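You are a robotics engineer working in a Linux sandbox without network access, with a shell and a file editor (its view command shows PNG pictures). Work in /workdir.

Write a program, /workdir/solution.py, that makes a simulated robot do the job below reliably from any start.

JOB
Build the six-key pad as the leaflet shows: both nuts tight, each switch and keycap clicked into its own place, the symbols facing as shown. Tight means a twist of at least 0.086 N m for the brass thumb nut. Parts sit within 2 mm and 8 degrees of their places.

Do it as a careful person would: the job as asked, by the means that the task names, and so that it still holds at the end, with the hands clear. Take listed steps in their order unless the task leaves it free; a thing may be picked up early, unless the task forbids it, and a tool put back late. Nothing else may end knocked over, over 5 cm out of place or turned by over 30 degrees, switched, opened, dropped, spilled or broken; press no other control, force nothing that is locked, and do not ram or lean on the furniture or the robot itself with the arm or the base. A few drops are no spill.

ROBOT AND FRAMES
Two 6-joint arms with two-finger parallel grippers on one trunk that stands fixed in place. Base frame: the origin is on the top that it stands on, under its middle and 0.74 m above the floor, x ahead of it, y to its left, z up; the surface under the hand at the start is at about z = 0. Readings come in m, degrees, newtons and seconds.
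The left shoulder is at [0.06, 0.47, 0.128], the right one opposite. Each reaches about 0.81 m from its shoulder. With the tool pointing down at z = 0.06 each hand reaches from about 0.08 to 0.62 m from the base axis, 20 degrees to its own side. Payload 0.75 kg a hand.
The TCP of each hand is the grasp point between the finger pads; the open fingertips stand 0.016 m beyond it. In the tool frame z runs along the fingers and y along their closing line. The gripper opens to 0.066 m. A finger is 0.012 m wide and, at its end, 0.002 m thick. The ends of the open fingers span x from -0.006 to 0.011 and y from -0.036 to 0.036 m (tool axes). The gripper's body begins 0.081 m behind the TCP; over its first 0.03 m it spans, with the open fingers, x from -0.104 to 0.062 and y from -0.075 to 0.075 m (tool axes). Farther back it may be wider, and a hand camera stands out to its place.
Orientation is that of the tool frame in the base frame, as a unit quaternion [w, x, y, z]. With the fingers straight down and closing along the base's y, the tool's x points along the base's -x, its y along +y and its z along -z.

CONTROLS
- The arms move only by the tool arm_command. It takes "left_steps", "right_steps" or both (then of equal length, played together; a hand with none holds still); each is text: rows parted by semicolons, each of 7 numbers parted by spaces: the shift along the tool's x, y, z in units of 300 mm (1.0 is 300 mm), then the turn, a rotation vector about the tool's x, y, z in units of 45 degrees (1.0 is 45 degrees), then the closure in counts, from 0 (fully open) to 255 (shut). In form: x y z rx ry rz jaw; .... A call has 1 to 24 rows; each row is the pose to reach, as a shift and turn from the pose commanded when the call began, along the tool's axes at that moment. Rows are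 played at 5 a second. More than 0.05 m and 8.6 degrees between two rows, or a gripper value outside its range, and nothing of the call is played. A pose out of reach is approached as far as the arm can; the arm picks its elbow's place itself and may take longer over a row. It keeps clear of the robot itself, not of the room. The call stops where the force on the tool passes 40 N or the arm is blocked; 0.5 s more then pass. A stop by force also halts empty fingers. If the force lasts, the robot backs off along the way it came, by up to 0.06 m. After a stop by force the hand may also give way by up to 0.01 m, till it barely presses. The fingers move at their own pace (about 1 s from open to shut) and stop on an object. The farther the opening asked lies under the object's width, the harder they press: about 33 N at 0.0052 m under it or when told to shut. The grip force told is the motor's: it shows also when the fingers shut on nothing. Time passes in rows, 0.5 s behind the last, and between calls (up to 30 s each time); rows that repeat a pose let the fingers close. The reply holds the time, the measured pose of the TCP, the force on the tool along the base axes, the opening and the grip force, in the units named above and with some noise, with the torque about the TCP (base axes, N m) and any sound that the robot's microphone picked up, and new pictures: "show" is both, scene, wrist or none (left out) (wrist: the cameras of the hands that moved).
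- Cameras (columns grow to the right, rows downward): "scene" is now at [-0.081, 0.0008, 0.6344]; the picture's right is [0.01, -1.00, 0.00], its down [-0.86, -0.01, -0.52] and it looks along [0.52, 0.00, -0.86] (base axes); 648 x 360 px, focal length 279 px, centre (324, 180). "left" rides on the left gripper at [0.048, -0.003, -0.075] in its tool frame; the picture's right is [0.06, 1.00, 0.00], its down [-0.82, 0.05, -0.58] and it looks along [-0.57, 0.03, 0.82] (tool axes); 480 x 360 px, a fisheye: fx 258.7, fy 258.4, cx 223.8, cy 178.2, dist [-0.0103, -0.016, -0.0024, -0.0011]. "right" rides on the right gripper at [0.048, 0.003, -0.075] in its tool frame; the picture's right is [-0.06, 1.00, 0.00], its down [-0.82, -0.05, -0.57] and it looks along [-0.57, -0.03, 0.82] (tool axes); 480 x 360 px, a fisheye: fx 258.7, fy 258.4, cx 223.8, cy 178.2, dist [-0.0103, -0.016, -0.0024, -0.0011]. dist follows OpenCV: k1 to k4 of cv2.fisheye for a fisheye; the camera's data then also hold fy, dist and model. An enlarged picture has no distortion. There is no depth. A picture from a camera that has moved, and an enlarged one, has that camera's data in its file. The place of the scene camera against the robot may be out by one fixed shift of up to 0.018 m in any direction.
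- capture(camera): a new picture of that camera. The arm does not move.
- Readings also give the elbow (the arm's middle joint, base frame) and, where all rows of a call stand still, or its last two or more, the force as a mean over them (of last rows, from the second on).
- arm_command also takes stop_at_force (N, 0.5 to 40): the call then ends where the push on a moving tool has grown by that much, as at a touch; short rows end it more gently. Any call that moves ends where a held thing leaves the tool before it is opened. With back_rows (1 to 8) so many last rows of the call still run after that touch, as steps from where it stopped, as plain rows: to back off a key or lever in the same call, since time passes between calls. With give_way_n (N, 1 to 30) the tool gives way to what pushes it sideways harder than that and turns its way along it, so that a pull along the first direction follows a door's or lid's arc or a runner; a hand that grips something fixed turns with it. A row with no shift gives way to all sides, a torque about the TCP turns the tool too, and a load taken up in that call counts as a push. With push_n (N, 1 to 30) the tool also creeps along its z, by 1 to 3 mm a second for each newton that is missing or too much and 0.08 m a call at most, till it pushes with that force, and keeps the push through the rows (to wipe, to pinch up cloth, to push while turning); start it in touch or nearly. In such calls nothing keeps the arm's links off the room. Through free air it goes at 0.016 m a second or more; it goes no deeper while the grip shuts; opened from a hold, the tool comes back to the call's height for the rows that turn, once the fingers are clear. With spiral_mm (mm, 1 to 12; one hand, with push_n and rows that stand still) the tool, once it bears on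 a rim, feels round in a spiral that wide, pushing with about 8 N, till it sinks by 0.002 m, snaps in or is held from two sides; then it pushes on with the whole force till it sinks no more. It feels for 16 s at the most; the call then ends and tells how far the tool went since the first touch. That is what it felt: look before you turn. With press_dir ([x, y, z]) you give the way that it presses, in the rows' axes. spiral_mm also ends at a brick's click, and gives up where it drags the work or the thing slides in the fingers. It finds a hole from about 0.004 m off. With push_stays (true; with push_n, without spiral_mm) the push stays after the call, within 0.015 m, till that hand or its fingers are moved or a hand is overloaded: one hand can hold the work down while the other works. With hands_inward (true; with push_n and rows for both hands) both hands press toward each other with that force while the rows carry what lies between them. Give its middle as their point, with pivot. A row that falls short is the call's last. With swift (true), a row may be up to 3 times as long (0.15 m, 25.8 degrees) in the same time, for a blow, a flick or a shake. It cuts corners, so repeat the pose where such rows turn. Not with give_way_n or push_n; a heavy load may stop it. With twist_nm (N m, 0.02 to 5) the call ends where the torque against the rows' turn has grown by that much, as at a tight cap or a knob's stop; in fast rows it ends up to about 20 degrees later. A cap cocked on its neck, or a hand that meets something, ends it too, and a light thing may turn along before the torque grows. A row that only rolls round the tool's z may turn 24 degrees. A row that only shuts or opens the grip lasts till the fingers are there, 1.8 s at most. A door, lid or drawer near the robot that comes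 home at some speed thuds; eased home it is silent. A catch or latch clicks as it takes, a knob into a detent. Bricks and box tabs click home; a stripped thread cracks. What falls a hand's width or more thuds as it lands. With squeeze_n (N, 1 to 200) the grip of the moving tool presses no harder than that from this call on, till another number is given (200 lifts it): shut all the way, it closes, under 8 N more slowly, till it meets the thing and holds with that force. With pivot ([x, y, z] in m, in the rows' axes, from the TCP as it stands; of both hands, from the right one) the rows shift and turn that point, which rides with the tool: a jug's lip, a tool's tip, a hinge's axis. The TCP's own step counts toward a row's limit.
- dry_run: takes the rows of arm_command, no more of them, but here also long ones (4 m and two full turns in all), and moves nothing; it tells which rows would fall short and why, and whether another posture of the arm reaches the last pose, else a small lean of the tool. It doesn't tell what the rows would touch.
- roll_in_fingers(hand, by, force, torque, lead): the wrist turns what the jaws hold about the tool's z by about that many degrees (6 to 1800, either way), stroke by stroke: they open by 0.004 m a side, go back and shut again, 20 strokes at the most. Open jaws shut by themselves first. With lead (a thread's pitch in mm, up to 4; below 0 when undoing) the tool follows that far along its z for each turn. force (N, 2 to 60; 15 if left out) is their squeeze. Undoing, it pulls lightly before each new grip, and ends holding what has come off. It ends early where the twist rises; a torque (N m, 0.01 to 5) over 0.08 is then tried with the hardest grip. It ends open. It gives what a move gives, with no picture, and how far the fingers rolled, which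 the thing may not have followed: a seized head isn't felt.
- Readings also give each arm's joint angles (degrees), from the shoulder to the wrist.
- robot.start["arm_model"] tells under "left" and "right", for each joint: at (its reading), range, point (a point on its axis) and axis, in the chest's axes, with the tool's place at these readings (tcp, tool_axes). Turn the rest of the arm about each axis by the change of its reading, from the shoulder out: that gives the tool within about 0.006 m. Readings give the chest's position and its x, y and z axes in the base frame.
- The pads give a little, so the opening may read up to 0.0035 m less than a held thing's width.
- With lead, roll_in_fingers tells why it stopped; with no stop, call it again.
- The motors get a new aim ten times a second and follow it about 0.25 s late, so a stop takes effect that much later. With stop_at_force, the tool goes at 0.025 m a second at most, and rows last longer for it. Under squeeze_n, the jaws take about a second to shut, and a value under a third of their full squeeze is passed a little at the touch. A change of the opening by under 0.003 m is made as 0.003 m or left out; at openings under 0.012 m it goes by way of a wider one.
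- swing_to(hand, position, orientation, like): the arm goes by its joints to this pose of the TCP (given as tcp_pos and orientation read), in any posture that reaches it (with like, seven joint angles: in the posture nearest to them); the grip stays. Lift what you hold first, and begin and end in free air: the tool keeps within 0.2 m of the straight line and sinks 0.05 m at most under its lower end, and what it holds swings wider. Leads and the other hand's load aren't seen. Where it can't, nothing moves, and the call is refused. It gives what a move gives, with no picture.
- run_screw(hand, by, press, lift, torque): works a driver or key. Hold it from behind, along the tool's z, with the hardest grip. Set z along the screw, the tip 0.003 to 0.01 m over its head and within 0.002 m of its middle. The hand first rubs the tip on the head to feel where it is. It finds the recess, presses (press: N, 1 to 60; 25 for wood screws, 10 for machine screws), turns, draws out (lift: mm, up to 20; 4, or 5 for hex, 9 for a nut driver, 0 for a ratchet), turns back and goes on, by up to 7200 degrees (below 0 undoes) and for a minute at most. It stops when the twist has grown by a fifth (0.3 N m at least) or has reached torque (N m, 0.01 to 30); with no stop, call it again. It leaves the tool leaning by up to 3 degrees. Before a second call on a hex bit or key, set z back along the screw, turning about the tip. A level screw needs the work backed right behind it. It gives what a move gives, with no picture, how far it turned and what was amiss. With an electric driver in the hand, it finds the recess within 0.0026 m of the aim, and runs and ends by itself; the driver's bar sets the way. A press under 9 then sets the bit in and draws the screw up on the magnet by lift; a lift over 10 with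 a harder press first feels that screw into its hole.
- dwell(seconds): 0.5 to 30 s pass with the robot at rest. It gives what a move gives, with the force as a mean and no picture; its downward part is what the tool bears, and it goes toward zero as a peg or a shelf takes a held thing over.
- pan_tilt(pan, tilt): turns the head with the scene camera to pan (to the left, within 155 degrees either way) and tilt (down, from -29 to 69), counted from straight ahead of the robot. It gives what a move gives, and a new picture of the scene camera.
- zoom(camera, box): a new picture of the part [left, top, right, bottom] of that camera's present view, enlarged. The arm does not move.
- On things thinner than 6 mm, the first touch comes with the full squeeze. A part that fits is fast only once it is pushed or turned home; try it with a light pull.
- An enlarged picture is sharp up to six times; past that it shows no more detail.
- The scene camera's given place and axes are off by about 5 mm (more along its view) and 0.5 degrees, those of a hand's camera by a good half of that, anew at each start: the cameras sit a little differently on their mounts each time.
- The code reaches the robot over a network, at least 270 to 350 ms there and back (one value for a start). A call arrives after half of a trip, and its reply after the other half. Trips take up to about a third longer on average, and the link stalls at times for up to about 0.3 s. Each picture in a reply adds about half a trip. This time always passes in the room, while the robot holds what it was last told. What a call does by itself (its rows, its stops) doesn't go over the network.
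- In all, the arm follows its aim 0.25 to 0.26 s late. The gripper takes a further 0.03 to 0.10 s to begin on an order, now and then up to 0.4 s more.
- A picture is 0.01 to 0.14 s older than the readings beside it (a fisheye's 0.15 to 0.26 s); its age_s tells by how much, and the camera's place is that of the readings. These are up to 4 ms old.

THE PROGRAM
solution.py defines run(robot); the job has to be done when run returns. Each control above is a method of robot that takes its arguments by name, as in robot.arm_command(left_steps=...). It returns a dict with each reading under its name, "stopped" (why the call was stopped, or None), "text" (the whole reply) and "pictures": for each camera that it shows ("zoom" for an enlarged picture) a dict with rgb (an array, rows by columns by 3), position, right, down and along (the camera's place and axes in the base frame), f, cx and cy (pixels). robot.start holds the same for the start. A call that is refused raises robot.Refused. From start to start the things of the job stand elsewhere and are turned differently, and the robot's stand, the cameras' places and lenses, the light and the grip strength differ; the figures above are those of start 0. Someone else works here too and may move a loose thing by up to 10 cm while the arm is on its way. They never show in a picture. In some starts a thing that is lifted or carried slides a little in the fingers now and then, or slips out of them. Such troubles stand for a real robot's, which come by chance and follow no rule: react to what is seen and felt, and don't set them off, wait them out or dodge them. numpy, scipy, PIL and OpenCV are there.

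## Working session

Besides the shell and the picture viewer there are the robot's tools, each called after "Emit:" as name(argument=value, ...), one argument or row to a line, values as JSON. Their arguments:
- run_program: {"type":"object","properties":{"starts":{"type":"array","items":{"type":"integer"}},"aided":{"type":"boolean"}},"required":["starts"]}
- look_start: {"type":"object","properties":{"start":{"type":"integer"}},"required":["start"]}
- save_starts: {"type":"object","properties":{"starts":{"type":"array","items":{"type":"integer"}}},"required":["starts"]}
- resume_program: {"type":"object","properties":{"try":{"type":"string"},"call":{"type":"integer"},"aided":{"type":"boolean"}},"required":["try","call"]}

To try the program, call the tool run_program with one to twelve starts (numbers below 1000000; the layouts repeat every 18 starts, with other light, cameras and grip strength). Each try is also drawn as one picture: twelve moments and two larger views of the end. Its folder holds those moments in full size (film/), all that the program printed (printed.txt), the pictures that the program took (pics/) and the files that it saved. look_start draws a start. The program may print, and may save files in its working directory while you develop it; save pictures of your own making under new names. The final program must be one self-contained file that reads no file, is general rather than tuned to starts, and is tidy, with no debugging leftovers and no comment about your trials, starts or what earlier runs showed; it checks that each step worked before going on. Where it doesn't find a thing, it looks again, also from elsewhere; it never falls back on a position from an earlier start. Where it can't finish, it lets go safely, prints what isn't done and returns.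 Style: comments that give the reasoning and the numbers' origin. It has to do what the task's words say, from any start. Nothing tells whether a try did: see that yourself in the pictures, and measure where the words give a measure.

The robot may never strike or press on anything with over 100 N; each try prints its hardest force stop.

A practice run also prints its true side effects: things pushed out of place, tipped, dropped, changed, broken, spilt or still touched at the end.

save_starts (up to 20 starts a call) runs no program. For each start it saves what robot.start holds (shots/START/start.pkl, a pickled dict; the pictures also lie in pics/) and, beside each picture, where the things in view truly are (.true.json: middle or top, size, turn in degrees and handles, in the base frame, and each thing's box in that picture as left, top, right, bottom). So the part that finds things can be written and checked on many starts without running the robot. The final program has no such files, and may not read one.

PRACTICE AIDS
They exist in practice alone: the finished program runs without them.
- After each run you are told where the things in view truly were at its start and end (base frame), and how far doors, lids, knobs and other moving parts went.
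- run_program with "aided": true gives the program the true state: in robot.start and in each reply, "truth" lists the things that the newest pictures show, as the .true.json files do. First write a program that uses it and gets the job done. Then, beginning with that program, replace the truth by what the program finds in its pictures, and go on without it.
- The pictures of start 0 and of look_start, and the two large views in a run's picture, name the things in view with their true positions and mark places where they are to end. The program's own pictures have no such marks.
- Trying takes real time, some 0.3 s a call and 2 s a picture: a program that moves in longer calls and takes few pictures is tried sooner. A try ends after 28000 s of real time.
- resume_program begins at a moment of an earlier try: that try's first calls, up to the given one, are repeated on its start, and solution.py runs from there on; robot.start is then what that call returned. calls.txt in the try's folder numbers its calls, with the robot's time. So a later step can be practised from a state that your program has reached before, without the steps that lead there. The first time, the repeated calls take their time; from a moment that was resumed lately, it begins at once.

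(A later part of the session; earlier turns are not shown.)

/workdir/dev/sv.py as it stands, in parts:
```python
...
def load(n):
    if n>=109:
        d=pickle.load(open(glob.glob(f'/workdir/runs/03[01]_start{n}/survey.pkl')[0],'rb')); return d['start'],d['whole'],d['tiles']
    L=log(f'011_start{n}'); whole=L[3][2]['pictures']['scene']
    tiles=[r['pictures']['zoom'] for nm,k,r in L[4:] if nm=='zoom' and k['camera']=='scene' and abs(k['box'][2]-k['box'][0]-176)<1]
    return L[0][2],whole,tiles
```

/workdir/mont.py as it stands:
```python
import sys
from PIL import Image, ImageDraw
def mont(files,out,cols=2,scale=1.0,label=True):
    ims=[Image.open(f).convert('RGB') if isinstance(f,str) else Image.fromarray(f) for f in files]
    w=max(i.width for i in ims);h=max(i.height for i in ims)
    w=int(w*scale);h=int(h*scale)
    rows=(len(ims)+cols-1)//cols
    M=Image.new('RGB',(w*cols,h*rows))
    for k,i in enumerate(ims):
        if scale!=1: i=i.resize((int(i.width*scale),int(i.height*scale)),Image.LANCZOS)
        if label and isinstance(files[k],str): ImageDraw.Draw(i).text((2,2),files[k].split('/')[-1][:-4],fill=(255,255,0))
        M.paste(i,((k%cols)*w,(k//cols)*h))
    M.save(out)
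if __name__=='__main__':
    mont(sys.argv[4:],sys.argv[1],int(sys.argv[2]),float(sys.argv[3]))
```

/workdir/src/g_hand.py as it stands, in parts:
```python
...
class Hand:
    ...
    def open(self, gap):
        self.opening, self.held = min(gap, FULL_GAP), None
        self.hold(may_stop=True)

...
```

```bash
cd /workdir/runs; grep -v creep 034_start107/trace.txt | cut -c1-200 | awk '/left thumb nut cpu/{f=1} f' | awk '/right thumb nut cpu/{g=1} g' | sed -n 1,150p
```

```text
[ 340  573.1] ===== right thumb nut cpu 54
[ 340  573.1]   grasp right seat 0.0 open 30 [-0.  -3.4  4. ]
[ 343  584.4]   travel right [202.91 -99.51  34.  ] [ 68.  16. 103.   3.  59.  -0.]
[ 345  585.7]   loose ov52 0.84/217 [ 0.31 -0.81 -0.31  0.02 -0.05 -0.25] at [204.16 -97.22  -0.31] tilt 0
[ 345  585.7]   grasp right seat 0.0 open 30 [-0.  -3.4  4. ]
[ 348  590.8]   loose ov53 0.81/290 [ 0.02 -0.15 -0.19  0.08 -0.16  0.42] at [204.12 -97.36  -0.51] tilt 0
[ 357  604.5]   settle [-0.42  0.15 -0.5   0.09 -0.01 -0.16]
[ 358  605.7]   closed F[-1.9, -4.8, 0.2] Tz-0.01 gap16.8
[ 361  608.7]   held ov54 0.90/240 [ 0.01 -0.66 -0.84 -0.01  0.14 -0.09] gap 16.8
[ 361  608.7]   roll range (-165, 165, np.float64(-14.52288383828531))
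[ 363  617.9]   travel right [ 299.68 -148.96   47.84] [  52.   14.  103.    2.   61. -165.]
[ 365  619.2]     held ov55 0.83/239 [-0.03  0.03  0.03  0.18  0.13  0.34] gap 16.8
[ 366  619.2]     pad ov56 1.00/259 [ 0.3   1.21  0.1  -0.03 -0.01 -0.21]
[ 366  619.2]   both [-1.7   0.12 20.74  0.29  0.16  0.15] aside 1.72 h 20.78 F[1.5, 1.1, 1.0] Tz-0.02 gap16.8
[ 369  623.4]     held ov57 0.85/239 [ 0.02 -0.02 -0.05 -0.22 -0.02  0.23] gap 16.8
[ 370  623.4]     pad ov58 1.00/244 [-0.1   0.16  0.16 -0.03 -0.01 -0.02]
[ 370  623.4]   both [-1.23 -0.07 10.11  0.32  0.18 -0.04] aside 1.24 h 10.15 F[0.8, 0.9, 3.2] Tz0.02 gap16.8
[ 371  626.3]   settle [-0.26  0.12  0.15 -0.15 -0.08 -0.26]
[ 373  629.9]   press (3, 6, 6) F[-0.6, 0.5, 9.6] Tz0.02 gap16.5 [ 0.42 -0.53 -0.37]
[ 375  631.2]     held ov59 0.87/232 [-0.06 -0.08  0.33 -0.27  0.29  0.49] gap 16.5
[ 376  631.2]     pad ov60 1.00/246 [ 0.88  0.54 -0.12 -0.02  0.01  0.32]
[ 376  631.2]   both [-0.29 -0.08  4.04  0.29 -0.23 -0.3 ] aside 0.33 h 4.09 F[-0.3, -0.2, 9.5] Tz0.01 gap16.5
[ 376  631.2]   roll range (-165, 165, np.float64(-164.09999392476956))
[ 377  634.1]     press (6, 12, 12) F[0.9, 1.9, 11.4] Tz0.07 gap16.5 [-0.01  0.   -0.09]
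[ 380  641.6]   stroke 329 15 False spin 164 F[1.7, 2.3, 7.5] Tz0.04 gap15.8
[ 386  650.0]     pad ov61 0.97/258 [ 0.09 -0.03 -0.17 -0.03  0.01  0.02]
[ 387  650.0]   seated right thumb nut ov62 0.77/266 [-0.41 -0.11  3.35  0.31  0.01  0.21] aside 0.45 h 3.37
[ 387  650.0]   settle [ 0.31  0.44  0.14  0.09  0.02 -0.  ]
[ 388  652.6]   closed F[0.3, -0.6, 0.0] Tz0.00 gap16.8
[ 389  654.0]     press (6, 12, 12) F[1.3, 2.8, 12.3] Tz0.03 gap16.8 [ 0.1  -0.08 -0.25]
[ 392  661.3]   stroke 330 15 False spin 165 F[3.7, 3.5, 9.2] Tz0.01 gap15.8
[ 398  669.6]     pad ov63 0.97/259 [-0.06 -0.12 -0.12 -0.02  0.   -0.06]
[ 399  669.6]   seated right thumb nut ov64 0.70/265 [-0.16 -0.17  2.57  0.45 -0.51 -0.22] aside 0.26 h 2.65
[ 399  669.6]   settle [-0.22 -0.06  0.39  0.1  -0.23  0.  ]
[ 400  672.2]   closed F[0.2, -0.2, 1.2] Tz-0.04 gap16.8
[ 401  673.6]     press (6, 12, 12) F[-0.7, -0.4, 9.4] Tz0.04 gap16.8 [-0.01 -0.01 -0.18]
[ 405  681.8]   stroke 330 15 False spin 165 F[2.4, 3.4, 12.0] Tz0.03 gap16.8
[ 411  690.2]     pad ov65 0.97/263 [ 0.45 -0.06 -0.1  -0.03 -0.   -0.08]
[ 412  690.2]   seated right thumb nut ov66 0.71/263 [-0.31 -0.09  2.11  0.26 -0.09  0.47] aside 0.37 h 2.14
[ 414  694.5]   settle [ 0.03  0.04  0.13 -0.19 -0.26 -0.04]
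[ 415  695.7]   closed F[0.5, -0.7, -0.4] Tz-0.05 gap16.8
[ 416  697.1]     press (6, 12, 12) F[-0.9, -0.9, 12.8] Tz0.02 gap16.8 [-0.01 -0.1  -0.18]
[ 419  704.4]   stroke 330 15 False spin 165 F[2.1, 1.9, 12.2] Tz0.03 gap16.8
[ 425  713.2]     pad ov67 0.98/252 [-0.59  0.06 -0.07 -0.02 -0.    0.06]
[ 426  713.2]   seated right thumb nut ov68 0.73/262 [-0.23 -0.04  1.53  0.39 -0.3   0.33] aside 0.26 h 1.59
[ 426  713.2]   settle [ 0.16  0.31  0.53 -0.33 -0.12 -0.  ]
[ 427  715.7]   closed F[-0.9, -0.5, -0.5] Tz-0.03 gap15.8
[ 428  717.1]     press (6, 12, 12) F[0.3, 1.1, 12.4] Tz0.01 gap15.8 [ 0.08 -0.09 -0.09]
[ 431  732.9]   stroke 330 5 False spin 165 F[1.3, 1.5, 7.5] Tz0.02 gap15.8
[ 437  741.1]     pad ov69 0.98/260 [ 0.21 -0.18 -0.22 -0.02  0.   -0.13]
[ 438  741.1]   seated right thumb nut ov70 0.76/261 [-0.25 -0.11  0.81  0.29 -0.16  0.38] aside 0.32 h 0.85
[ 439  743.9]   settle [-0.28 -0.05  0.88 -0.24 -0.16 -0.61]
[ 440  745.1]   closed F[-2.1, -1.5, 0.6] Tz0.04 gap16.8
[ 441  746.5]     press (6, 12, 12) F[1.0, 0.7, 11.8] Tz0.00 gap16.8 [-0.1  -0.11 -0.27]
[ 445  763.5]   stroke 330 5 False spin 165 F[3.2, 3.5, 10.1] Tz0.05 gap15.8
[ 451  771.7]     pad ov71 1.00/252 [ 0.13 -0.12 -0.08 -0.02 -0.01 -0.07]
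[ 452  771.7]   seated right thumb nut ov72 0.77/259 [-0.2   0.06  0.21  0.68 -0.6   0.25] aside 0.23 h 0.32
[ 455  777.5]   settle [-0.02  0.33 -0.36 -0.17  0.46 -0.08]
[ 456  778.7]   closed F[0.3, 1.5, -0.7] Tz0.00 gap16.8
[ 457  780.1]     press (6, 12, 12) F[1.3, 2.8, 12.3] Tz0.04 gap16.8 [ 0.2  -0.03 -0.32]
[ 460  795.8]     * arm_command ['stopped in row 16 (right hand): the torque grew by the amount asked']
[ 460  795.8]   stroke 330 5 True spin 126 F[0.5, 1.7, -0.4] Tz-0.08 gap15.0
[ 467  804.9]       LOW ov73 NONE
[ 467  804.9] PRINT The right thumb nut: the pad is not where it was last seen.
[ 467  804.9] free hands
[ 472  822.3]   travel right [ 300.  -451.2  190. ] [  3. -21. 115.   3.  85.   3.]
[ 482  822.3] survey missing [] base [290.52 -72.14   0.02  -0.01   0.01 -81.52]
[ 482  822.3] ===== right thumb nut cpu 68
[ 482  822.3]   grasp None
[ 483  838.0]   travel left [252.06 100.69  43.33] [ 63.   9. 112.  -0.  42.   1.]
[ 485  839.3]   loose ov74 0.71/135 [-0.67 19.31 -5.8  43.09  3.08  0.29] at [288.93  45.69  -5.8 ] tilt 43
[ 485  839.3]   grasp left move 1.0 open 30 [-0.   -1.37  6.04]
[ 486  845.8]   travel left [290.96  40.73  27.64] [ 61.  32.  78.   3.  70. -24.]
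[ 488  847.1]     LOW ov75 NONE
[ 488  847.1] PRINT The right thumb nut: it is not where it was last seen.
[ 488  847.1] free hands
[ 491  856.8]   travel left [300.  451.2 190. ] [  4. -21. 116.  -0.  85.   4.]
[ 501  856.8] survey missing [] base [289.83 -67.47   0.05  -0.01   0.02 -81.52]
[ 501  856.8] ===== right thumb nut cpu 78
[ 501  856.8]   grasp None
[ 502  873.7]   travel left [253.58 100.82  55.32] [ 62.   8. 111.  -0.  44.   1.]
[ 504  875.0]   loose ov76 0.73/128 [  0.82  16.59  21.77 132.51 -20.17   0.11] at [292.02  43.32  -9.77] tilt 46
[ 504  875.0]   grasp left move 1.1 open 30 [0.26 1.68 6.44]
[ 505  880.7]   travel left [291.96  43.75  22.83] [ 60.  25.  92.   6.  51. -25.]
[ 507  882.0]     LOW ov77 0.62/175
[ 507  882.0]   loose ov77 0.62/175 [  1.6   -4.61  -0.72 -12.36   1.71  -0.33] at [289.27  46.48  -7.18] tilt 58
[ 507  882.0]   grasp left move 0.8 open 30 [0.25 1.69 6.45]
[ 510  887.8]     LOW ov78 0.64/218
[ 510  887.8]   loose ov78 0.64/218 [  0.29 -13.85  23.57 170.51 -22.48  -0.04] at [288.87  33.35  16.8 ] tilt 114
[ 510  887.8] PRINT The right thumb nut: a straight move leaves the arm's reach.
[ 510  887.8] free hands
[ 513  897.5]   travel left [300.  451.2 190. ] [  4. -21. 116.  -0.  85.   5.]
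[ 523  897.5] survey missing [] base [289.86 -67.66   0.08  -0.02   0.02 -81.53]
[ 523  897.5] ===== right thumb nut cpu 92
[ 523  897.5]   grasp None
[ 524  913.6]   travel left [252.1  100.54  43.32] [ 63.   9. 112.  -0.  42.   1.]
[ 526  915.0]   loose ov79 0.70/135 [-1.69 19.05 -5.89 42.81  5.58 -0.45] at [289.    45.34  -5.89] tilt 43
[ 526  915.0]   grasp left move 1.1 open 30 [-0.   -1.36  6.04]
[ 528  925.4]   travel left [292.27  40.37  27.46] [ 59.  32.  77.   5.  72. 151.]
[ 530  926.7]   loose ov80 0.77/133 [-12.25  -3.71   8.93 -10.27  91.06   0.34] at [277.56  36.04  -0.78] tilt 92
[ 530  926.7]   grasp None
[ 530  926.7] PRINT The right thumb nut: neither hand can get at it.
[ 530  926.7] free hands
[ 534  939.4]   travel left [300.  451.2 190. ] [  4. -21. 116.  -1.  85.   5.]
[ 544  939.4] survey missing [] base [289.85 -67.68   0.11  -0.03   0.03 -81.53]
[ 544  939.4] ===== right thumb nut cpu 103
[ 544  939.4]   grasp None
[ 545  955.8]   travel left [252.08 100.54  43.32] [ 63.   9. 112.  -0.  42.   1.]
[ 547  957.1]   loose ov81 0.71/13 [-14.09 -19.37   9.01 -40.54  80.35  -0.37] at [276.41   7.28   9.01] tilt 90
[ 547  957.1]   grasp None
[ 547  957.1] PRINT The right thumb nut: neither hand can get at it.
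[ 547  957.1] free hands
[ 550  966.0]   travel left [300.  451.2 190. ] [  5. -21. 116.  -0.  85.   5.]
[ 560  966.0] survey missing [] base [289.83 -67.69   0.13  -0.04   0.04 -81.53]
[ 560  966.0] ===== right thumb nut cpu 112
[ 560  966.0]   grasp None
[ 561  982.0]   travel left [252.1  100.54  43.32] [ 63.   9. 112.  -0.  42.   1.]
[ 563  983.4]   loose ov82 0.72/136 [-2.44 18.76 -6.29 42.94  6.54 -0.19] at [288.68  45.1   -6.29] tilt 43
[ 563  983.4]   grasp left move 1.8 open 30 [-0.   -1.37  6.04]
[ 565  994.2]   travel left [292.34  40.08  27.  ] [ 59.  32.  77.   5.  73. 149.]
[ 567  995.5]   loose ov83 0.78/135 [-11.75  -3.6    8.6  -12.03  90.89   0.13] at [277.65  36.25  -1.26] tilt 92
[ 567  995.5]   grasp None
[ 567  995.5] PRINT The right thumb nut: neither hand can get at it.
[ 567  995.5] free hands
[ 571 1008.6]   travel left [300.  451.2 190. ] [  4. -21. 116.  -0.  85.   5.]
[ 581 1008.6] survey missing [] base [289.82 -67.71   0.16  -0.05   0.05 -81.54]
[ 581 1008.6] ===== right thumb nut cpu 124
[ 581 1008.6]   grasp None
[ 582 1024.0]   travel left [252.15 100.49  43.32] [ 63.   9. 113.  -0.  42.   1.]
[ 584 1025.3]     LOW ov84 0.67/120
[ 584 1025.3]   loose ov84 0.67/120 [  -2.79    9.22    5.56 -135.91  -19.41    0.07] at [288.25  35.49   5.56] tilt 137
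[ 584 1025.3]   grasp left move 1.0 open 30 [-0.19  1.34  8.97]
[ 585 1032.3]   travel left [287.53  40.52  28.05] [ 62.  31.  79.  -0.  69. -19.]
[ 587 1033.6]     LOW ov85 NONE
[ 587 1033.6] PRINT The right thumb nut: it is not where it was last seen.
[ 587 1033.6] free hands
[ 590 1043.3]   travel left [300.  451.2 190. ] [  4. -21. 115.  -1.  85.   5.]
[ 600 1043.3] survey missing [] base [289.82 -67.73   0.19  -0.06   0.05 -81.54]
[ 600 1043.3] PRINT Giving up: the right thumb nut cannot be fitted.
[ 600 1043.3] free hands
[ 600 1043.3] PRINT Not fitted: right thumb nut, red switch, yellow switch, blue switch, brown switch, green switch, purple switch, white keycap, teal keycap, grey keycap, orange keycap, black keycap,
```

```bash
cd /workdir/runs; cat 034_start107/printed.txt | cut -c1-200; ls 034_start107/ov | tail -20
```

```text
805s The right thumb nut: the pad is not where it was last seen.
847s The right thumb nut: it is not where it was last seen.
888s The right thumb nut: a straight move leaves the arm's reach.
927s The right thumb nut: neither hand can get at it.
957s The right thumb nut: neither hand can get at it.
996s The right thumb nut: neither hand can get at it.
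1034s The right thumb nut: it is not where it was last seen.
1043s Giving up: the right thumb nut cannot be fitted.
1043s Not fitted: right thumb nut, red switch, yellow switch, blue switch, brown switch, green switch, purple switch, white keycap, teal keycap, grey keycap
sim 1043 s, real 1713 s, cpu 135 s, calls 601
072.jpg
073.jpg
073.pkl
074.jpg
075.jpg
075.pkl
076.jpg
077.jpg
077.pkl
078.jpg
078.pkl
079.jpg
080.jpg
081.jpg
082.jpg
083.jpg
084.jpg
084.pkl
085.jpg
085.pkl
```

```bash
cd /workdir/runs/034_start107; python /workdir/mont.py /workdir/pics/m.png 3 1 ov/071.jpg ov/072.jpg ov/073.jpg ov/074.jpg ov/075.jpg ov/080.jpg; sed -n 455,475p calls.txt | cut -c1-260; python -c "
import pickle
for x in pickle.load(open('truth_end.pkl','rb')): print({k:v for k,v in x.items() if k!='box'})
" | cut -c1-220 | head -12
```

```text
455 777.5 s arm_command
456 778.7 s arm_command
457 780.1 s arm_command
458 785.4 s arm_command
459 790.6 s arm_command
460 795.8 s arm_command
461 796.9 s arm_command
462 798.1 s arm_command
463 799.2 s swing_to
464 801.5 s arm_command
465 803.6 s arm_command
466 804.9 s dwell
467 805.2 s zoom
468 807.2 s arm_command
469 808.8 s arm_command
470 814.5 s arm_command
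471 820.3 s arm_command
472 822.3 s arm_command
473 822.7 s capture
474 823.2 s zoom
475 823.7 s zoom
{'name': 'keypad base', 'centre': [0.292, -0.048, 0.016], 'size': [0.19, 0.084, 0.031], 'yaw': -81.0, 'tilt': 0, 'foot_top_z': [0.0, 0.031]}
{'name': 'keypad circuit board', 'centre': [0.301, -0.047, 0.021], 'size': [0.17, 0.05, 0.005], 'yaw': -81.0, 'tilt': 0, 'foot_top_z': [0.019, 0.024]}
{'name': 'switch plate', 'centre': [0.292, -0.048, 0.023], 'size': [0.17, 0.032, 0.005], 'yaw': -81.0, 'tilt': 0, 'foot_top_z': [0.021, 0.026]}
{'name': 'brass thumb nut', 'centre': [0.303, -0.122, 0.032], 'size': [0.018, 0.018, 0.012], 'yaw': -180.0, 'tilt': 0, 'foot_top_z': [0.026, 0.038]}
{'name': 'brass thumb nut', 'centre': [0.28, 0.026, 0.032], 'size': [0.018, 0.018, 0.012], 'yaw': -39.0, 'tilt': 0, 'foot_top_z': [0.026, 0.038]}
{'name': 'red key switch', 'centre': [0.438, -0.03, 0.008], 'size': [0.016, 0.016, 0.019], 'yaw': -152.0, 'tilt': 101, 'foot_top_z': [-0.002, 0.017]}
{'name': 'yellow key switch', 'centre': [0.426, 0.242, 0.008], 'size': [0.016, 0.016, 0.019], 'yaw': -19.0, 'tilt': 101, 'foot_top_z': [-0.002, 0.017]}
{'name': 'blue key switch', 'centre': [0.457, 0.17, 0.008], 'size': [0.016, 0.016, 0.019], 'yaw': 165.0, 'tilt': 101, 'foot_top_z': [-0.002, 0.017]}
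{'name': 'brown key switch', 'centre': [0.421, 0.068, 0.008], 'size': [0.016, 0.016, 0.019], 'yaw': 169.0, 'tilt': 101, 'foot_top_z': [-0.002, 0.017]}
{'name': 'green key switch', 'centre': [0.308, 0.063, 0.008], 'size': [0.016, 0.016, 0.019], 'yaw': 35.0, 'tilt': 101, 'foot_top_z': [-0.002, 0.017]}
{'name': 'purple key switch', 'centre': [0.416, -0.08, 0.008], 'size': [0.016, 0.016, 0.019], 'yaw': -10.0, 'tilt': 101, 'foot_top_z': [-0.002, 0.017]}
{'name': 'white keycap', 'centre': [0.194, -0.139, 0.006], 'size': [0.018, 0.018, 0.011], 'yaw': 54.0, 'tilt': 0, 'foot_top_z': [0.0, 0.011]}
```

View /workdir/pics/m.png

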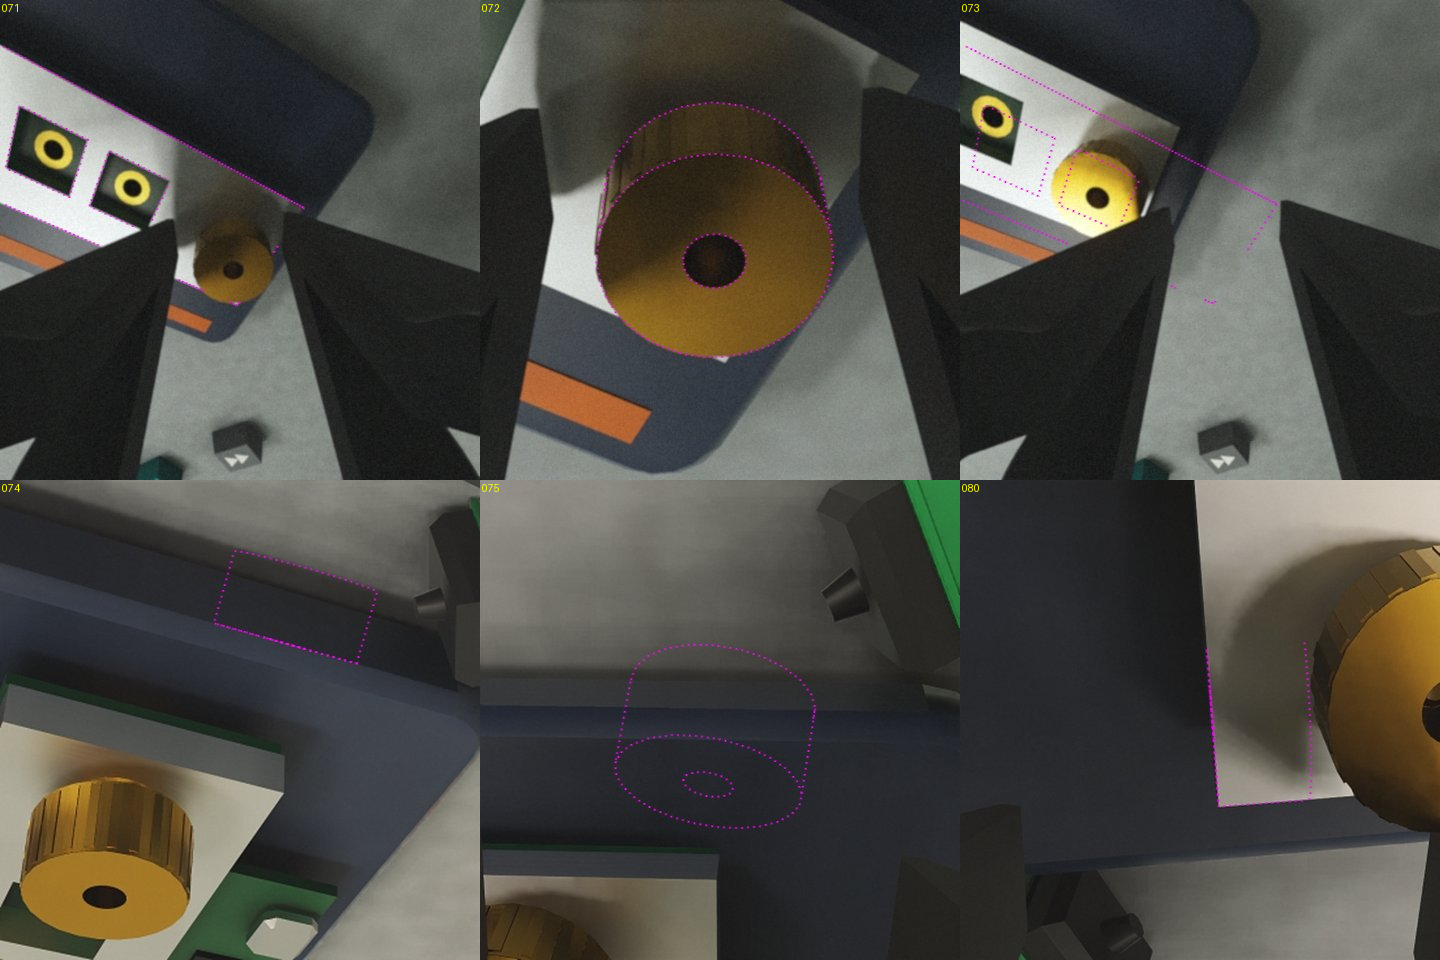

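```bash
cd /workdir/runs; for r in 034_start105 034_start107 032_*; do echo $r; grep -A3 "True spin" $r/trace.txt | grep -v creep | cut -c1-170; done; cat /workdir/dev/dv.py; ls 034_start105/pics | wc -l; ls 034_start105/pics | sed -n 100,106p
```

```text
034_start105
[ 324  571.9]   stroke 330 5 True spin -144 F[-0.9, 0.9, 0.1] Tz-0.11 gap15.8
[ 330  577.8]     pad ov46 1.00/420 [-0.04 -0.25 -0.39  0.01 -0.02 -0.1 ]
[ 331  577.8]   seated left thumb nut ov47 0.86/260 [-0.07  0.05 -0.13  0.58 -0.21  0.47] aside 0.15 h -0.06
--
[ 341  594.4]   stroke 330 5 True spin -142 F[1.1, -0.4, -1.8] Tz-0.14 gap15.8
[ 346  599.7]     pad ov48 1.00/450 [-0.4   0.08  0.03  0.   -0.01  0.25]
[ 347  599.7]   seated left thumb nut ov49 0.81/255 [ 0.19  0.02 -0.21  0.44 -0.09  0.2 ] aside 0.21 h -0.17
[ 347  599.7] ===== right thumb nut cpu 54
--
[ 503  884.3]   stroke 329 5 True spin 122 F[-1.5, -2.1, 2.1] Tz-0.23 gap15.3
[ 510  893.6]     pad ov71 0.89/248 [ -0.12 -16.98   0.14  -0.02  -0.01  -6.27]
[ 511  893.6]   seated right thumb nut ov72 0.93/206 [-1.    0.19 -0.35  0.12  0.11  0.18] aside 1.04 h -0.33
[ 513  898.9]   settle [-0.19  0.01  0.07  0.11 -0.21  0.04]
--
[ 516  906.2]   stroke 328 5 True spin -116 F[0.9, 2.3, 0.4] Tz-0.08 gap15.0
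[ 521  911.6]     pad ov73 1.00/204 [ 1.22 -1.95 -0.29 -0.05  0.02 -0.93]
[ 522  911.6]   seated right thumb nut ov74 0.83/232 [-0.15  0.39 -0.29  0.15 -0.16  0.12] aside 0.43 h -0.26
[ 522  911.6] ===== red switch cpu 68
034_start107
[ 320  548.7]   stroke 330 5 True spin 126 F[-3.0, -4.5, -0.9] Tz-0.08 gap15.8
[ 327  557.6]     pad ov48 0.95/66 [-0.01 -0.1   0.1  -0.01  0.01  0.11]
[ 328  557.6]   seated left thumb nut ov49 0.76/261 [-0.   -0.1  -0.15  0.36  0.03 -0.02] aside 0.11 h -0.11
--
[ 334  567.9]   stroke 330 5 True spin -142 F[-1.6, -3.1, -0.3] Tz-0.11 gap15.8
[ 339  573.1]     pad ov50 1.00/135 [ 0.56 -0.16  0.42 -0.03  0.03  0.14]
[ 340  573.1]   seated left thumb nut ov51 0.81/243 [ 0.08 -0.02 -0.35  0.76 -0.21  0.32] aside 0.12 h -0.27
[ 340  573.1] ===== right thumb nut cpu 54
--
[ 460  795.8]   stroke 330 5 True spin 126 F[0.5, 1.7, -0.4] Tz-0.08 gap15.0
[ 467  804.9]       LOW ov73 NONE
[ 467  804.9] PRINT The right thumb nut: the pad is not where it was last seen.
[ 467  804.9] free hands
032_start105
[ 328  563.9]   stroke 330 5 True spin 116 F[-0.9, -0.2, -0.2] Tz-0.10 gap15.8
[ 335  572.9]     pad ov44 0.74/385 [-2.79  0.   -0.2   0.11  0.01 -0.  ]
[ 335  572.9]   seated left thumb nut ov45 0.85/187 [ 2.57  0.66  0.67  0.11  0.03 -0.45] aside 2.70 h 0.68
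[ 335  572.9] PRINT The left thumb nut: it has come off its stud.
--
[ 363  618.4]   stroke 179 15 True spin -2 F[-2.4, 4.4, -0.4] Tz-0.08 gap15.8
[ 369  625.7]     pad ov49 0.75/257 [ 0.95  0.19 -0.64 -0.    0.06 -0.45]
[ 369  625.7]   seated left thumb nut ov50 0.81/187 [ 0.73  0.65  0.75  0.28 -0.2  -0.13] aside 0.99 h 0.79
[ 375  634.8]   settle True [ 0.6  -0.05 -0.23 -0.09  0.09  0.  ]
--
[ 378  639.8]   stroke 330 5 True spin -139 F[-1.1, 0.6, 0.0] Tz0.00 gap16.0
[ 383  645.0]     pad ov51 0.89/348 [ 0.21  0.32 -0.19  0.02 -0.03  0.16]
[ 383  645.0]   seated left thumb nut ov52 0.81/188 [ 0.1   0.58  1.09  0.65  0.01 -0.17] aside 0.60 h 1.15
[ 383  645.0] ===== right thumb nut cpu 71
032_start107
[ 429  651.4]   stroke 330 15 True spin 125 F[-0.1, 1.2, 0.8] Tz0.01 gap16.0
[ 436  660.8]       LOW ov63 NONE
[ 436  660.8] PRINT The left thumb nut: the pad is not where it was last seen.
[ 436  660.8] free hands
--
[ 501  782.3]   stroke 330 5 True spin 109 F[-0.8, 0.7, 0.3] Tz-0.13 gap15.8
[ 508  791.1]     pad ov71 0.85/214 [ 0.61 -0.35  0.08 -0.01 -0.1   0.14]
[ 508  791.1]   seated left thumb nut ov72 0.82/190 [ 0.58 -0.34  0.85  0.12  0.05  0.45] aside 0.72 h 0.87
[ 510  795.2]   settle True [ 0.15  0.55 -0.56  0.07 -0.05 -0.16]
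--
[ 513  799.4]   stroke 330 5 True spin -157 F[0.0, 1.2, -0.6] Tz-0.06 gap16.0
[ 518  804.6]     pad ov73 0.88/386 [-0.22 -0.54  0.39 -0.02  0.43  0.31]
[ 518  804.6]   seated left thumb nut ov74 0.82/191 [ 0.62 -0.23  1.04  0.56 -0.31 -0.17] aside 0.68 h 1.12
[ 518  804.6] ===== right thumb nut cpu 92
--
[ 813 1306.8]   stroke 330 5 True spin 113 F[-0.6, 0.6, 0.2] Tz-0.03 gap15.8
[ 820 1315.8]       LOW ov129 0.58/609
[ 820 1315.8]     pad ov129 0.58/609 [ 1.07 -1.89 -1.97  0.16  0.16 -0.05]
[ 820 1315.8]   seated right thumb nut ov130 0.78/185 [-1.33  1.86  2.26 -0.19 -0.62  0.03] aside 2.29 h 2.33
032_start2
"""dev helpers"""
import sys,pickle,json,glob,os
sys.path.insert(0,'/workdir/src')
from c_vision import *
np.set_printoptions(precision=2,suppress=True,linewidth=200)
def show(T): x=to_vector(T); return np.r_[x[:3]*1000,x[3:]/DEG]
def draw(pic,sh,T,img=None,col=(255,0,255),k=1,screen=None,step=3):
    img=cv2.resize(pic.rgb,None,fx=k,fy=k,interpolation=cv2.INTER_CUBIC) if img is None else img
    for u in (Outline(pic,sh,T,step,screen).pixels+.5)*k-.5: cv2.circle(img,(int(round(u[0]*16)),int(round(u[1]*16))),6,col,-1,cv2.LINE_AA,4)
    return img
def grid(imgs,out,cols=3,scale=1):
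    h=max(i.shape[0] for i in imgs);w=max(i.shape[1] for i in imgs);M=np.zeros((h*((len(imgs)+cols-1)//cols),w*cols,3),np.uint8)
    for k,i in enumerate(imgs): M[k//cols*h:k//cols*h+i.shape[0],k%cols*w:k%cols*w+i.shape[1]]=i
    if scale!=1: M=cv2.resize(M,None,fx=scale,fy=scale,interpolation=cv2.INTER_AREA)
    cv2.imwrite('/workdir/pics/'+out,M[...,::-1])
def log(run): return pickle.load(open(glob.glob(f'/workdir/runs/{run}*/log.pkl')[0],'rb'))
def truth(n):
    out={}
    for m in (n%18,n%18+18,n%18+36):
        for f in glob.glob(f'/workdir/shots/{m}/pics/*.true.json'):
            for t in json.load(open(f))['things']:
                k=t['name']
                if k in out and np.linalg.norm(np.subtract(out[k]['centre'],t['centre']))>.01: k+='2'
                out[k]=t
    return out
def tcp(r,s):
    q=r[s+'_orientation']; return pose(Rotation.from_quat([*q[1:],q[0]]).as_matrix(),r[s+'_tcp_pos'])
def bundle(groups,make,par,free,rounds=(4,3,2),prior=None,pw=0.3,screen=None):
    """groups: list of dict(pics=[(pic,arg)],T=pose,T0=); make(arg,**par)->Shape. Linearised joint solve."""
    for r in rounds:
        for it in range(2):
            H=np.eye(len(free))*pw**2; g=np.zeros(len(free)); back=[]; shares=[]
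            for G in groups:
                Js=[];Ps=[];rs=[];ws=[]
                for pic,arg in G['pics']:
                    sh=make(arg,**par); o=Outline(pic,sh,G['T'],screen=G.get('screen'))
                    if len(o.points)<5: continue
                    o.match(r); res,J=o.misfit(G['T']); e=sh.edges[o.edge]; d=e[:,3:6]-e[:,:3]; t=((o.points-e[:,:3])*d).sum(1)/(d*d).sum(1)
                    cols=[]
                    for k in free:
                        key=(str(arg),k)
                        e2=make(arg,**{**par,k:par[k]+1e-3}).edges[o.edge]
                        dp=(e2[:,:3]+(e2[:,3:6]-e2[:,:3])*t[:,None]-o.points)/1e-3
                        cols.append((J[:,:3]*dp).sum(1))
                    Js.append(J);Ps.append(np.stack(cols,1));rs.append(res);ws.append(o.weights/(1+(res/max(.5,r*.3))**2)); shares.append(np.mean((np.abs(res)<1)*np.minimum(1,o.weights/.4)))
                J,P,res,w=map(np.concatenate,(Js,Ps,rs,ws))
                L=np.diag(1/np.array(prior or (.05,.05,.05,1,1,1))**2)*10
                A=J.T@(J*w[:,None])+L; b=J.T@(res*w)-(L@to_vector(inverse(G['T0'])@G['T']) if 'T0' in G else 0); Bm=J.T@(P*w[:,None]); Ai=np.linalg.inv(A)
                H+=P.T@(P*w[:,None])-Bm.T@Ai@Bm; g+=P.T@(res*w)-Bm.T@Ai@b; back.append((Ai,b,Bm))
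            x=np.linalg.solve(H,g); par={**par,**{k:par[k]+v for k,v in zip(free,x)}}
            for G,(Ai,b,Bm) in zip(groups,back): G['T']=G['T']@from_vector(Ai@(b-Bm@x))
    print({k:(round(float(par[k]),2),round(float(s),2)) for k,s in zip(free,np.sqrt(np.diag(np.linalg.inv(H))))},'share',np.round(np.percentile(shares,[0,25,50,100]),2))
    return par
690
1042_zoom.png
1043_zoom.json
1043_zoom.png
1044_zoom.json
1044_zoom.png
1045_zoom.json
1045_zoom.png
```

```bash
cd /workdir/runs; grep -v creep 034_start105/trace.txt | cut -c1-190 | awk '/red switch cpu/{f=1} f' | sed -n 1,110p
```

```text
[ 522  911.6] ===== red switch cpu 68
[ 522  911.6]   grasp left roll 0.4 open 27 [ 1.87  0.   -0.12]
[ 525  926.1]   travel right [ 300.   -451.39  190.  ] [  6. -22. 116.  -2.  85.   8.]
[ 526  931.0]   travel left [167.66 333.06  31.51] [ 72.  -1. 137. -16.  72. -24.]
[ 528  932.3]   loose ov75 0.95/266 [-0.12 -1.72  1.03 -1.99 -1.37 -0.4 ] at [169.16 347.48   7.8 ] tilt 100
[ 528  932.3]   grasp left roll 0.6 open 27 [ 1.85  0.   -0.16]
[ 531  936.3]   loose ov76 0.90/321 [ 0.23 -0.13 -0.37  0.05  0.69 -0.27] at [169.11 347.9    7.64] tilt 100
[ 539  948.8]   settle [-0.16 -0.38  0.33  0.11  0.51  0.07]
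[ 540  950.0]   closed F[0.7, -2.5, 0.1] Tz0.04 gap14.6
[ 543  953.0]   held ov77 0.75/337 [-0.44  0.09  0.04 -0.32  0.57  0.55] gap 14.6
[ 543  953.0]   spot [100.   140.     7.39] 32.0
[ 545  962.5]   travel left [101.84 139.88  26.02] [105.  11. 121. -40.  62. 125.]
[ 547  963.9]   held ov78 0.74/296 [ 0.11 -0.03  0.14  0.01 -1.43 -0.12] gap 14.6
[ 552  972.2]   settle [ 0.94 -1.85  0.22 -0.36  0.05 -0.24]
[ 554  975.5] ===== red switch cpu 71
[ 554  975.5]   grasp left seat 1.0 open 27 [0.  0.  2.5]
[ 555  980.9]   travel left [116.56 138.15  34.95] [ 63.  15. 112.  30.  71.  46.]
[ 557  982.2]   loose ov79 0.87/409 [ 0.53  0.67 -0.05 -0.62  0.49  0.16] at [ 99.76 138.81   7.06] tilt 32
[ 557  982.2]   grasp left seat 1.0 open 27 [0.  0.  2.5]
[ 560  986.0]   loose ov80 0.80/499 [-0.18  0.04  0.09 -0.07  0.36 -0.04] at [ 99.66 138.85   7.23] tilt 33
[ 570 1001.2]   settle [ 0.35  0.26  0.22 -0.23 -0.06  0.37]
[ 571 1002.5]   closed F[-2.0, 5.7, 2.7] Tz-0.02 gap12.9
[ 574 1005.5]   held ov81 0.76/359 [ 0.37  0.07  0.12  0.24 -0.98  0.14] gap 12.9
[ 575 1011.4]   travel left [260.24  57.92  44.88] [ 65.  25.  86.   0.  69. -32.]
[ 577 1012.7]     held ov82 0.74/363 [-0.03 -0.02  0.15 -0.19 -0.02 -0.13] gap 12.9
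[ 578 1012.7]     pad ov83 1.00/198 [ 1.48  0.61  0.11  0.   -0.01  0.17]
[ 578 1012.7]   both [-2.29  0.65 21.03  0.   -0.35  0.1 ] aside 2.39 h 21.06 F[0.5, -0.9, 1.7] Tz0.03 gap12.9
[ 581 1017.3]     held ov84 0.74/362 [ 0.02  0.01 -0.07  0.11  0.03 -0.01] gap 12.9
[ 582 1017.3]     pad ov85 1.00/207 [-0.06 -0.18 -0.03  0.   -0.02 -0.09]
[ 582 1017.3]   both [-0.28  0.93 10.28  0.27 -0.21  0.1 ] aside 0.98 h 10.32 F[0.6, -0.4, 2.8] Tz0.02 gap12.9
[ 594 1036.3]   settle [ 1.51 -0.08  1.43 -0.05  0.53 -0.12]
[ 596 1056.2]   * arm_command ['the left tool went since the first touch: [-0.0001, -0.0002, -0.0002]']
[ 598 1057.5]     held ov86 0.76/352 [-0.02  0.21 -0.36  1.11 -0.57  0.52] gap 12.9
[ 599 1057.5]     pad ov87 1.00/219 [ 0.16  0.06 -0.11  0.   -0.04  0.23]
[ 599 1057.5]   both [ 0.44  0.29  2.02  1.45 -0.96 -0.44] aside 0.58 h 2.23 F[0.9, -3.4, 9.8] Tz0.06 gap12.9
[ 600 1060.6]     press (8, 10, 10) F[1.5, -3.4, 10.5] Tz0.00 gap12.9 [-0.08  0.13  0.01]
[ 601 1062.1]     press (12, 14, 14) F[0.3, -1.6, 14.2] Tz-0.05 gap12.9 [-0.1   0.27 -0.01]
[ 602 1063.5]     press (16, 18, 18) F[-0.5, -1.0, 13.7] Tz-0.03 gap12.9 [-0.1   0.27 -0.01]
[ 603 1064.9]     press (20, 22, 22) F[0.0, -4.3, 18.2] Tz-0.01 gap12.9 [-0.12  0.47 -0.29]
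[ 604 1066.4]     press (24, 26, 26) F[0.7, -2.4, 20.0] Tz0.01 gap12.9 [-0.12  0.47 -0.29]
[ 605 1067.8]     press (28, 30, 30) F[-1.2, -0.1, 21.2] Tz0.06 gap12.9 [-0.12  0.48 -0.38]
[ 606 1069.3]     press (32, 34, 34) F[2.4, -4.6, 23.6] Tz0.05 gap13.1 [-0.13  0.5  -0.56]
[ 607 1070.8]     press (36, 38, 38) F[-0.9, -0.6, 23.9] Tz0.00 gap13.1 [-0.23  0.6  -0.74]
[ 608 1072.2]     press (40, 42, 42) F[-1.0, -1.0, 25.3] Tz0.02 gap13.3 [-0.31  0.6  -0.84]
[ 608 1072.2]   click False F[-1.0, -1.0, 25.3] Tz0.02 gap13.3
[ 613 1077.5]     pad ov88 1.00/245 [-0.26  0.02 -0.19  0.01  0.   -0.23]
[ 614 1077.5]   seated red switch ov89 0.81/465 [-0.49 -0.28  2.61 -0.23 -0.81 -0.67] aside 0.64 h 2.70
[ 614 1077.5] PRINT The red switch: it is not home.
[ 614 1077.5] free hands
[ 618 1087.1]   travel left [300.   451.01 190.  ] [  5. -21. 116.   0.  85.   3.]
[ 628 1087.1] survey missing [] base [257.34   9.01   0.     0.03  -0.   -94.39]
[ 628 1087.1] ===== red switch cpu 79
[ 628 1087.1]   grasp left seat 0.7 open 27 [0.  0.  2.5]
[ 629 1099.7]   travel left [260.59  56.91  60.55] [ 65.  23.  86.   1.  69. -33.]
[ 631 1101.0]   loose ov90 0.81/412 [-0.11 -0.06  0.19  0.05 -0.27 -0.32] at [260.37  56.54  28.24] tilt 1
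[ 631 1101.0]   grasp left seat 0.7 open 27 [0.  0.  2.5]
[ 632 1101.0]   pad ov91 0.98/285 [-0.07 -0.8  -0.36  0.01  0.01 -0.01]
[ 635 1106.0]   loose ov92 0.79/502 [-0.06  0.3   0.25  0.06  0.43 -0.01] at [260.67  56.58  28.49] tilt 1
[ 639 1112.7]   settle [ 0.31 -0.27  0.06 -0.06  0.24  0.04]
[ 640 1113.9]   closed F[-1.4, 1.5, 2.9] Tz0.00 gap12.9
[ 643 1116.9]   held ov93 0.78/345 [ 1.43 -0.15 -0.86 -1.9  -4.75 -0.58] gap 12.9
[ 644 1119.2]   travel left [260.29  57.65  45.96] [ 66.  27.  83.  -4.  73. -29.]
[ 646 1120.5]     held ov94 0.73/359 [-0.92  0.18  0.93  2.15  4.26  0.6 ] gap 12.9
[ 647 1120.5]     pad ov95 0.98/202 [ 0.1   0.58 -0.13  0.01 -0.01  0.18]
[ 647 1120.5]   both [-1.06 -0.92 20.86  2.17  4.04  0.42] aside 1.45 h 21.41 F[-2.3, 4.4, -1.0] Tz-0.02 gap12.9
[ 650 1125.2]     held ov96 0.73/360 [ 0.03 -0.01 -0.11  0.02 -0.   -0.06] gap 12.9
[ 651 1125.2]     pad ov97 1.00/205 [ 0.09 -0.19 -0.31  0.   -0.01 -0.1 ]
[ 651 1125.2]   both [ 0.32 -1.08  8.19 -0.13  0.05  0.12] aside 1.14 h 8.20 F[2.5, -6.9, 0.3] Tz0.01 gap12.9
[ 663 1144.2]   settle [-0.55 -0.42 -0.7   0.09 -0.05  0.11]
[ 665 1163.7]   * arm_command ['the left tool went since the first touch: [-0.0003, 0.001, -0.0008]']
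[ 667 1165.1]     held ov98 0.74/364 [-0.05 -0.03  0.6  -0.42 -3.34 -0.12] gap 12.9
[ 668 1165.1]     pad ov99 1.00/212 [ 0.13 -0.05 -0.09  0.   -0.04  0.02]
[ 668 1165.1]   both [ 1.42  0.45  4.49 -0.12 -4.4  -0.56] aside 1.57 h 4.88 F[-2.5, 5.7, 11.0] Tz0.05 gap12.9
[ 672 1170.5]     held ov100 0.72/363 [ 0.02  0.02  0.04  0.03 -0.15  0.01] gap 12.9
[ 673 1170.5]     pad ov101 0.97/202 [-0.19  0.29 -0.14  0.   -0.02  0.03]
[ 673 1170.5]   both [-0.13  0.2   9.27 -0.07 -0.2  -0.1 ] aside 0.25 h 9.30 F[-3.4, 6.5, -1.4] Tz0.00 gap12.9
[ 676 1176.4]   settle [-0.09 -0.02  0.11  0.11  0.27  0.1 ]
[ 678 1196.0]   * arm_command ['the left tool went since the first touch: [0.0004, 0.002, -0.0026]']
[ 680 1197.3]       LOW ov102 0.68/425
[ 680 1197.3]     held ov102 0.68/425 [-1.08 -0.02  2.36 -1.17  3.96 -0.2 ] gap 13.1
[ 681 1197.3]     pad ov103 0.97/206 [-0.26 -0.48 -0.1   0.    0.02 -0.04]
[ 681 1197.3]   both [-1.13 -0.06  4.67 -0.68  3.51  0.52] aside 1.18 h 5.04 F[0.2, 0.3, 11.2] Tz-0.01 gap13.1
[ 685 1203.1]     held ov104 0.76/394 [ 1.26  0.02 -1.96  0.05 -3.01  0.12] gap 13.1
[ 686 1203.1]     pad ov105 1.00/214 [ 0.03  0.25 -0.38  0.01 -0.01  0.09]
[ 686 1203.1]   both [ 1.07 -0.43  5.67  0.09 -2.74  0.09] aside 1.17 h 5.92 F[3.8, -6.9, -1.1] Tz0.00 gap13.1
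[ 699 1223.3]   settle [-0.1   0.07 -0.15 -0.06  0.07 -0.24]
[ 701 1243.1]   * arm_command ['the left tool went since the first touch: [-0.0001, 0.0, -0.0001]']
[ 703 1244.5]       LOW ov106 0.68/426
[ 703 1244.5]     held ov106 0.68/426 [-1.37 -0.01  2.06 -0.31  3.28  0.  ] gap 13.1
[ 704 1244.5]     pad ov107 0.98/202 [ 0.15 -0.05 -0.18  0.    0.02 -0.1 ]
[ 704 1244.5]   both [-1.28  0.01  4.63 -0.15  3.07 -1.31] aside 1.40 h 4.91 F[1.0, -3.1, 6.1] Tz-0.02 gap13.1
[ 708 1250.1]       LOW ov108 NONE
[ 708 1250.1] PRINT The red switch: it does not show between the fingers.
[ 708 1250.1] free hands
[ 709 1253.1]   spot [100.   140.     7.39] 32.0
[ 710 1257.8]   travel left [ 99.8  138.98  27.14] [ 66.  14. 115.  30.  67. -42.]
[ 712 1259.2]   held ov109 0.70/408 [ 0.69 -0.04 -1.08 -0.3  -1.61 -0.19] gap 13.1
[ 715 1264.4]   settle [-0.23  0.62  0.14 -0.21  0.06  0.26]
[ 720 1274.7]   travel left [300.   451.01 190.  ] [  5. -21. 116.   0.  85.   2.]
[ 730 1274.7] survey missing [] base [257.28   9.34   0.     0.03  -0.   -94.34]
[ 730 1274.7] ===== red switch cpu 92
[ 730 1274.7]   grasp left seat 0.9 open 27 [0.  0.  2.5]
[ 731 1287.1]   travel left [118.34 139.81  35.18] [ 62.  15. 112.  30.  71.  46.]
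[ 733 1288.5]   loose ov110 0.87/408 [ 0.27 -0.57 -0.93  0.2  -0.81  0.33] at [100.19 139.46   7.1 ] tilt 32
[ 733 1288.5]   grasp left seat 1.0 open 27 [0.  0.  2.5]
[ 736 1292.5]   loose ov111 0.89/494 [-0.07  0.17 -0.48  0.54 -0.2   0.1 ] at [100.09 139.52   6.6 ] tilt 31
[ 739 1297.6]   settle [ 0.44 -0.13  0.24 -0.4   0.07  0.18]
[ 740 1298.8]   closed F[1.0, -0.4, 3.5] Tz-0.10 gap12.9
[ 743 1301.8]   held ov112 0.81/362 [-0.1   0.16  0.1  -0.38  0.58 -0.09] gap 12.9
[ 744 1307.8]   travel left [260.8   56.88  44.92] [ 64.  25.  86.   1.  68. -33.]
```

```bash
cd /workdir/dev; cat > q1.py <<'EOF'
from dv import *
from k_job import *
import PIL.Image
def loadpic(run,n):
    f=glob.glob(f'/workdir/runs/{run}/pics/*{n}_zoom.json'); f=[x for x in f if int(os.path.basename(x).split('_')[0])==n][0]
    d=json.load(open(f)); d['rgb']=np.array(PIL.Image.open(f[:-5]+'.png').convert('RGB')); return d
if __name__=='__main__':
  d=loadpic('034_start105',578); print({k:v for k,v in d.items() if k!='rgb'})
EOF
python q1.py; ls ../runs/034_start105/pics | grep -E "^0?(57|58|61|63)"; grep -n "pad ov" ../runs/034_start105/trace.txt | head -30 | cut -c1-100
```

```text
{'position': [0.1632, 0.3219, 0.1337], 'right': [0.9794, -0.2012, 0.0188], 'down': [-0.202, -0.9763, 0.0771], 'along': [0.0029, -0.0793, -0.9969], 'f': 1209.2, 'cx': 222.7, 'cy': 606.3, 'age_s': 0.189}
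058_zoom.json
058_zoom.png
571_zoom.json
571_zoom.png
572_zoom.json
572_zoom.png
578_zoom.json
578_zoom.png
581_zoom.json
581_zoom.png
611_zoom.json
611_zoom.png
630_zoom.json
630_zoom.png
633_zoom.json
633_zoom.png
634_zoom.json
634_zoom.png
51:[  98  185.3]     pad ov5 1.00/176 [ 0.07  0.4   0.05 -0.02 -0.01 -0.03]
54:[ 102  189.9]     pad ov7 1.00/176 [ 0.24 -0.25  0.16 -0.01  0.01  0.02]
71:[ 117  211.4]     pad ov9 0.99/186 [-0.54  0.04 -0.11 -0.02 -0.   -0.03]
73:[ 123  220.6]     pad ov10 1.00/265 [ 0.03  0.07 -0.2  -0.02  0.    0.1 ]
92:[ 146  259.6]     pad ov16 1.00/196 [ 0.47  0.24  0.02 -0.02  0.01 -0.03]
95:[ 150  264.3]     pad ov18 1.00/197 [-0.26 -0.09  0.09 -0.03  0.01  0.01]
112:[ 165  285.6]     pad ov20 0.99/209 [ 0.41 -0.23 -0.09 -0.03  0.02  0.06]
114:[ 171  294.1]     pad ov21 1.00/241 [-0.29  0.07  0.02 -0.03  0.02 -0.05]
137:[ 198  344.4]     pad ov27 0.99/427 [-0.12 -0.94  0.26 -0.01  0.02 -0.21]
140:[ 202  348.9]     pad ov29 1.00/446 [ 0.06 -0.04  0.22 -0.01  0.02 -0.09]
147:[ 208  357.0]     pad ov31 1.00/434 [ 0.15 -0.37 -0.17  0.    0.    0.09]
152:[ 219  376.7]     pad ov32 0.99/434 [-0.05 -0.08 -0.23  0.   -0.02  0.08]
164:[ 237  405.9]     pad ov34 1.00/447 [-0.06 -0.17 -0.32  0.   -0.02  0.01]
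178:[ 258  439.0]     pad ov36 1.00/433 [-0.36 -0.1  -0.31  0.   -0.02 -0.01]
187:[ 274  464.6]     pad ov38 1.00/431 [-0.1   0.3  -0.26  0.   -0.02  0.08]
194:[ 288  496.1]     pad ov40 1.00/421 [ 0.02 -0.13 -0.32  0.   -0.02 -0.06]
203:[ 304  530.5]     pad ov42 1.00/434 [-0.05 -0.34 -0.44  0.01 -0.02  0.1 ]
210:[ 318  562.5]     pad ov44 1.00/423 [ 0.07  0.18 -0.24  0.   -0.02 -0.01]
219:[ 330  577.8]     pad ov46 1.00/420 [-0.04 -0.25 -0.39  0.01 -0.02 -0.1 ]
233:[ 346  599.7]     pad ov48 1.00/450 [-0.4   0.08  0.03  0.   -0.01  0.25]
256:[ 375  654.7]     pad ov54 0.99/328 [ 0.21  0.57 -0.02 -0.03  0.01  0.31]
259:[ 379  659.2]     pad ov56 1.00/329 [-0.05  0.06  0.25 -0.03 -0.01 -0.06]
270:[ 389  673.0]     pad ov58 1.00/327 [-0.04 -0.19 -0.01 -0.02 -0.    0.06]
275:[ 400  692.9]     pad ov59 0.95/341 [ 0.12  0.08 -0.12 -0.03  0.02  0.05]
286:[ 417  720.3]     pad ov61 0.95/346 [-0.04 -0.07 -0.05 -0.03  0.01 -0.05]
293:[ 432  744.3]     pad ov63 0.96/345 [ 0.13  0.13  0.06 -0.03 -0.    0.08]
307:[ 452  776.0]     pad ov65 0.97/346 [-0.08  0.09 -0.01 -0.03 -0.   -0.01]
316:[ 469  811.5]     pad ov67 0.99/339 [ 0.27  0.1  -0.02 -0.03 -0.01 -0.02]
330:[ 489  851.4]     pad ov69 1.00/341 [ 0.15  0.05 -0.05 -0.03  0.   -0.05]
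345:[ 510  893.6]     pad ov71 0.89/248 [ -0.12 -16.98   0.14  -0.02  -0.01  -6.27]
```

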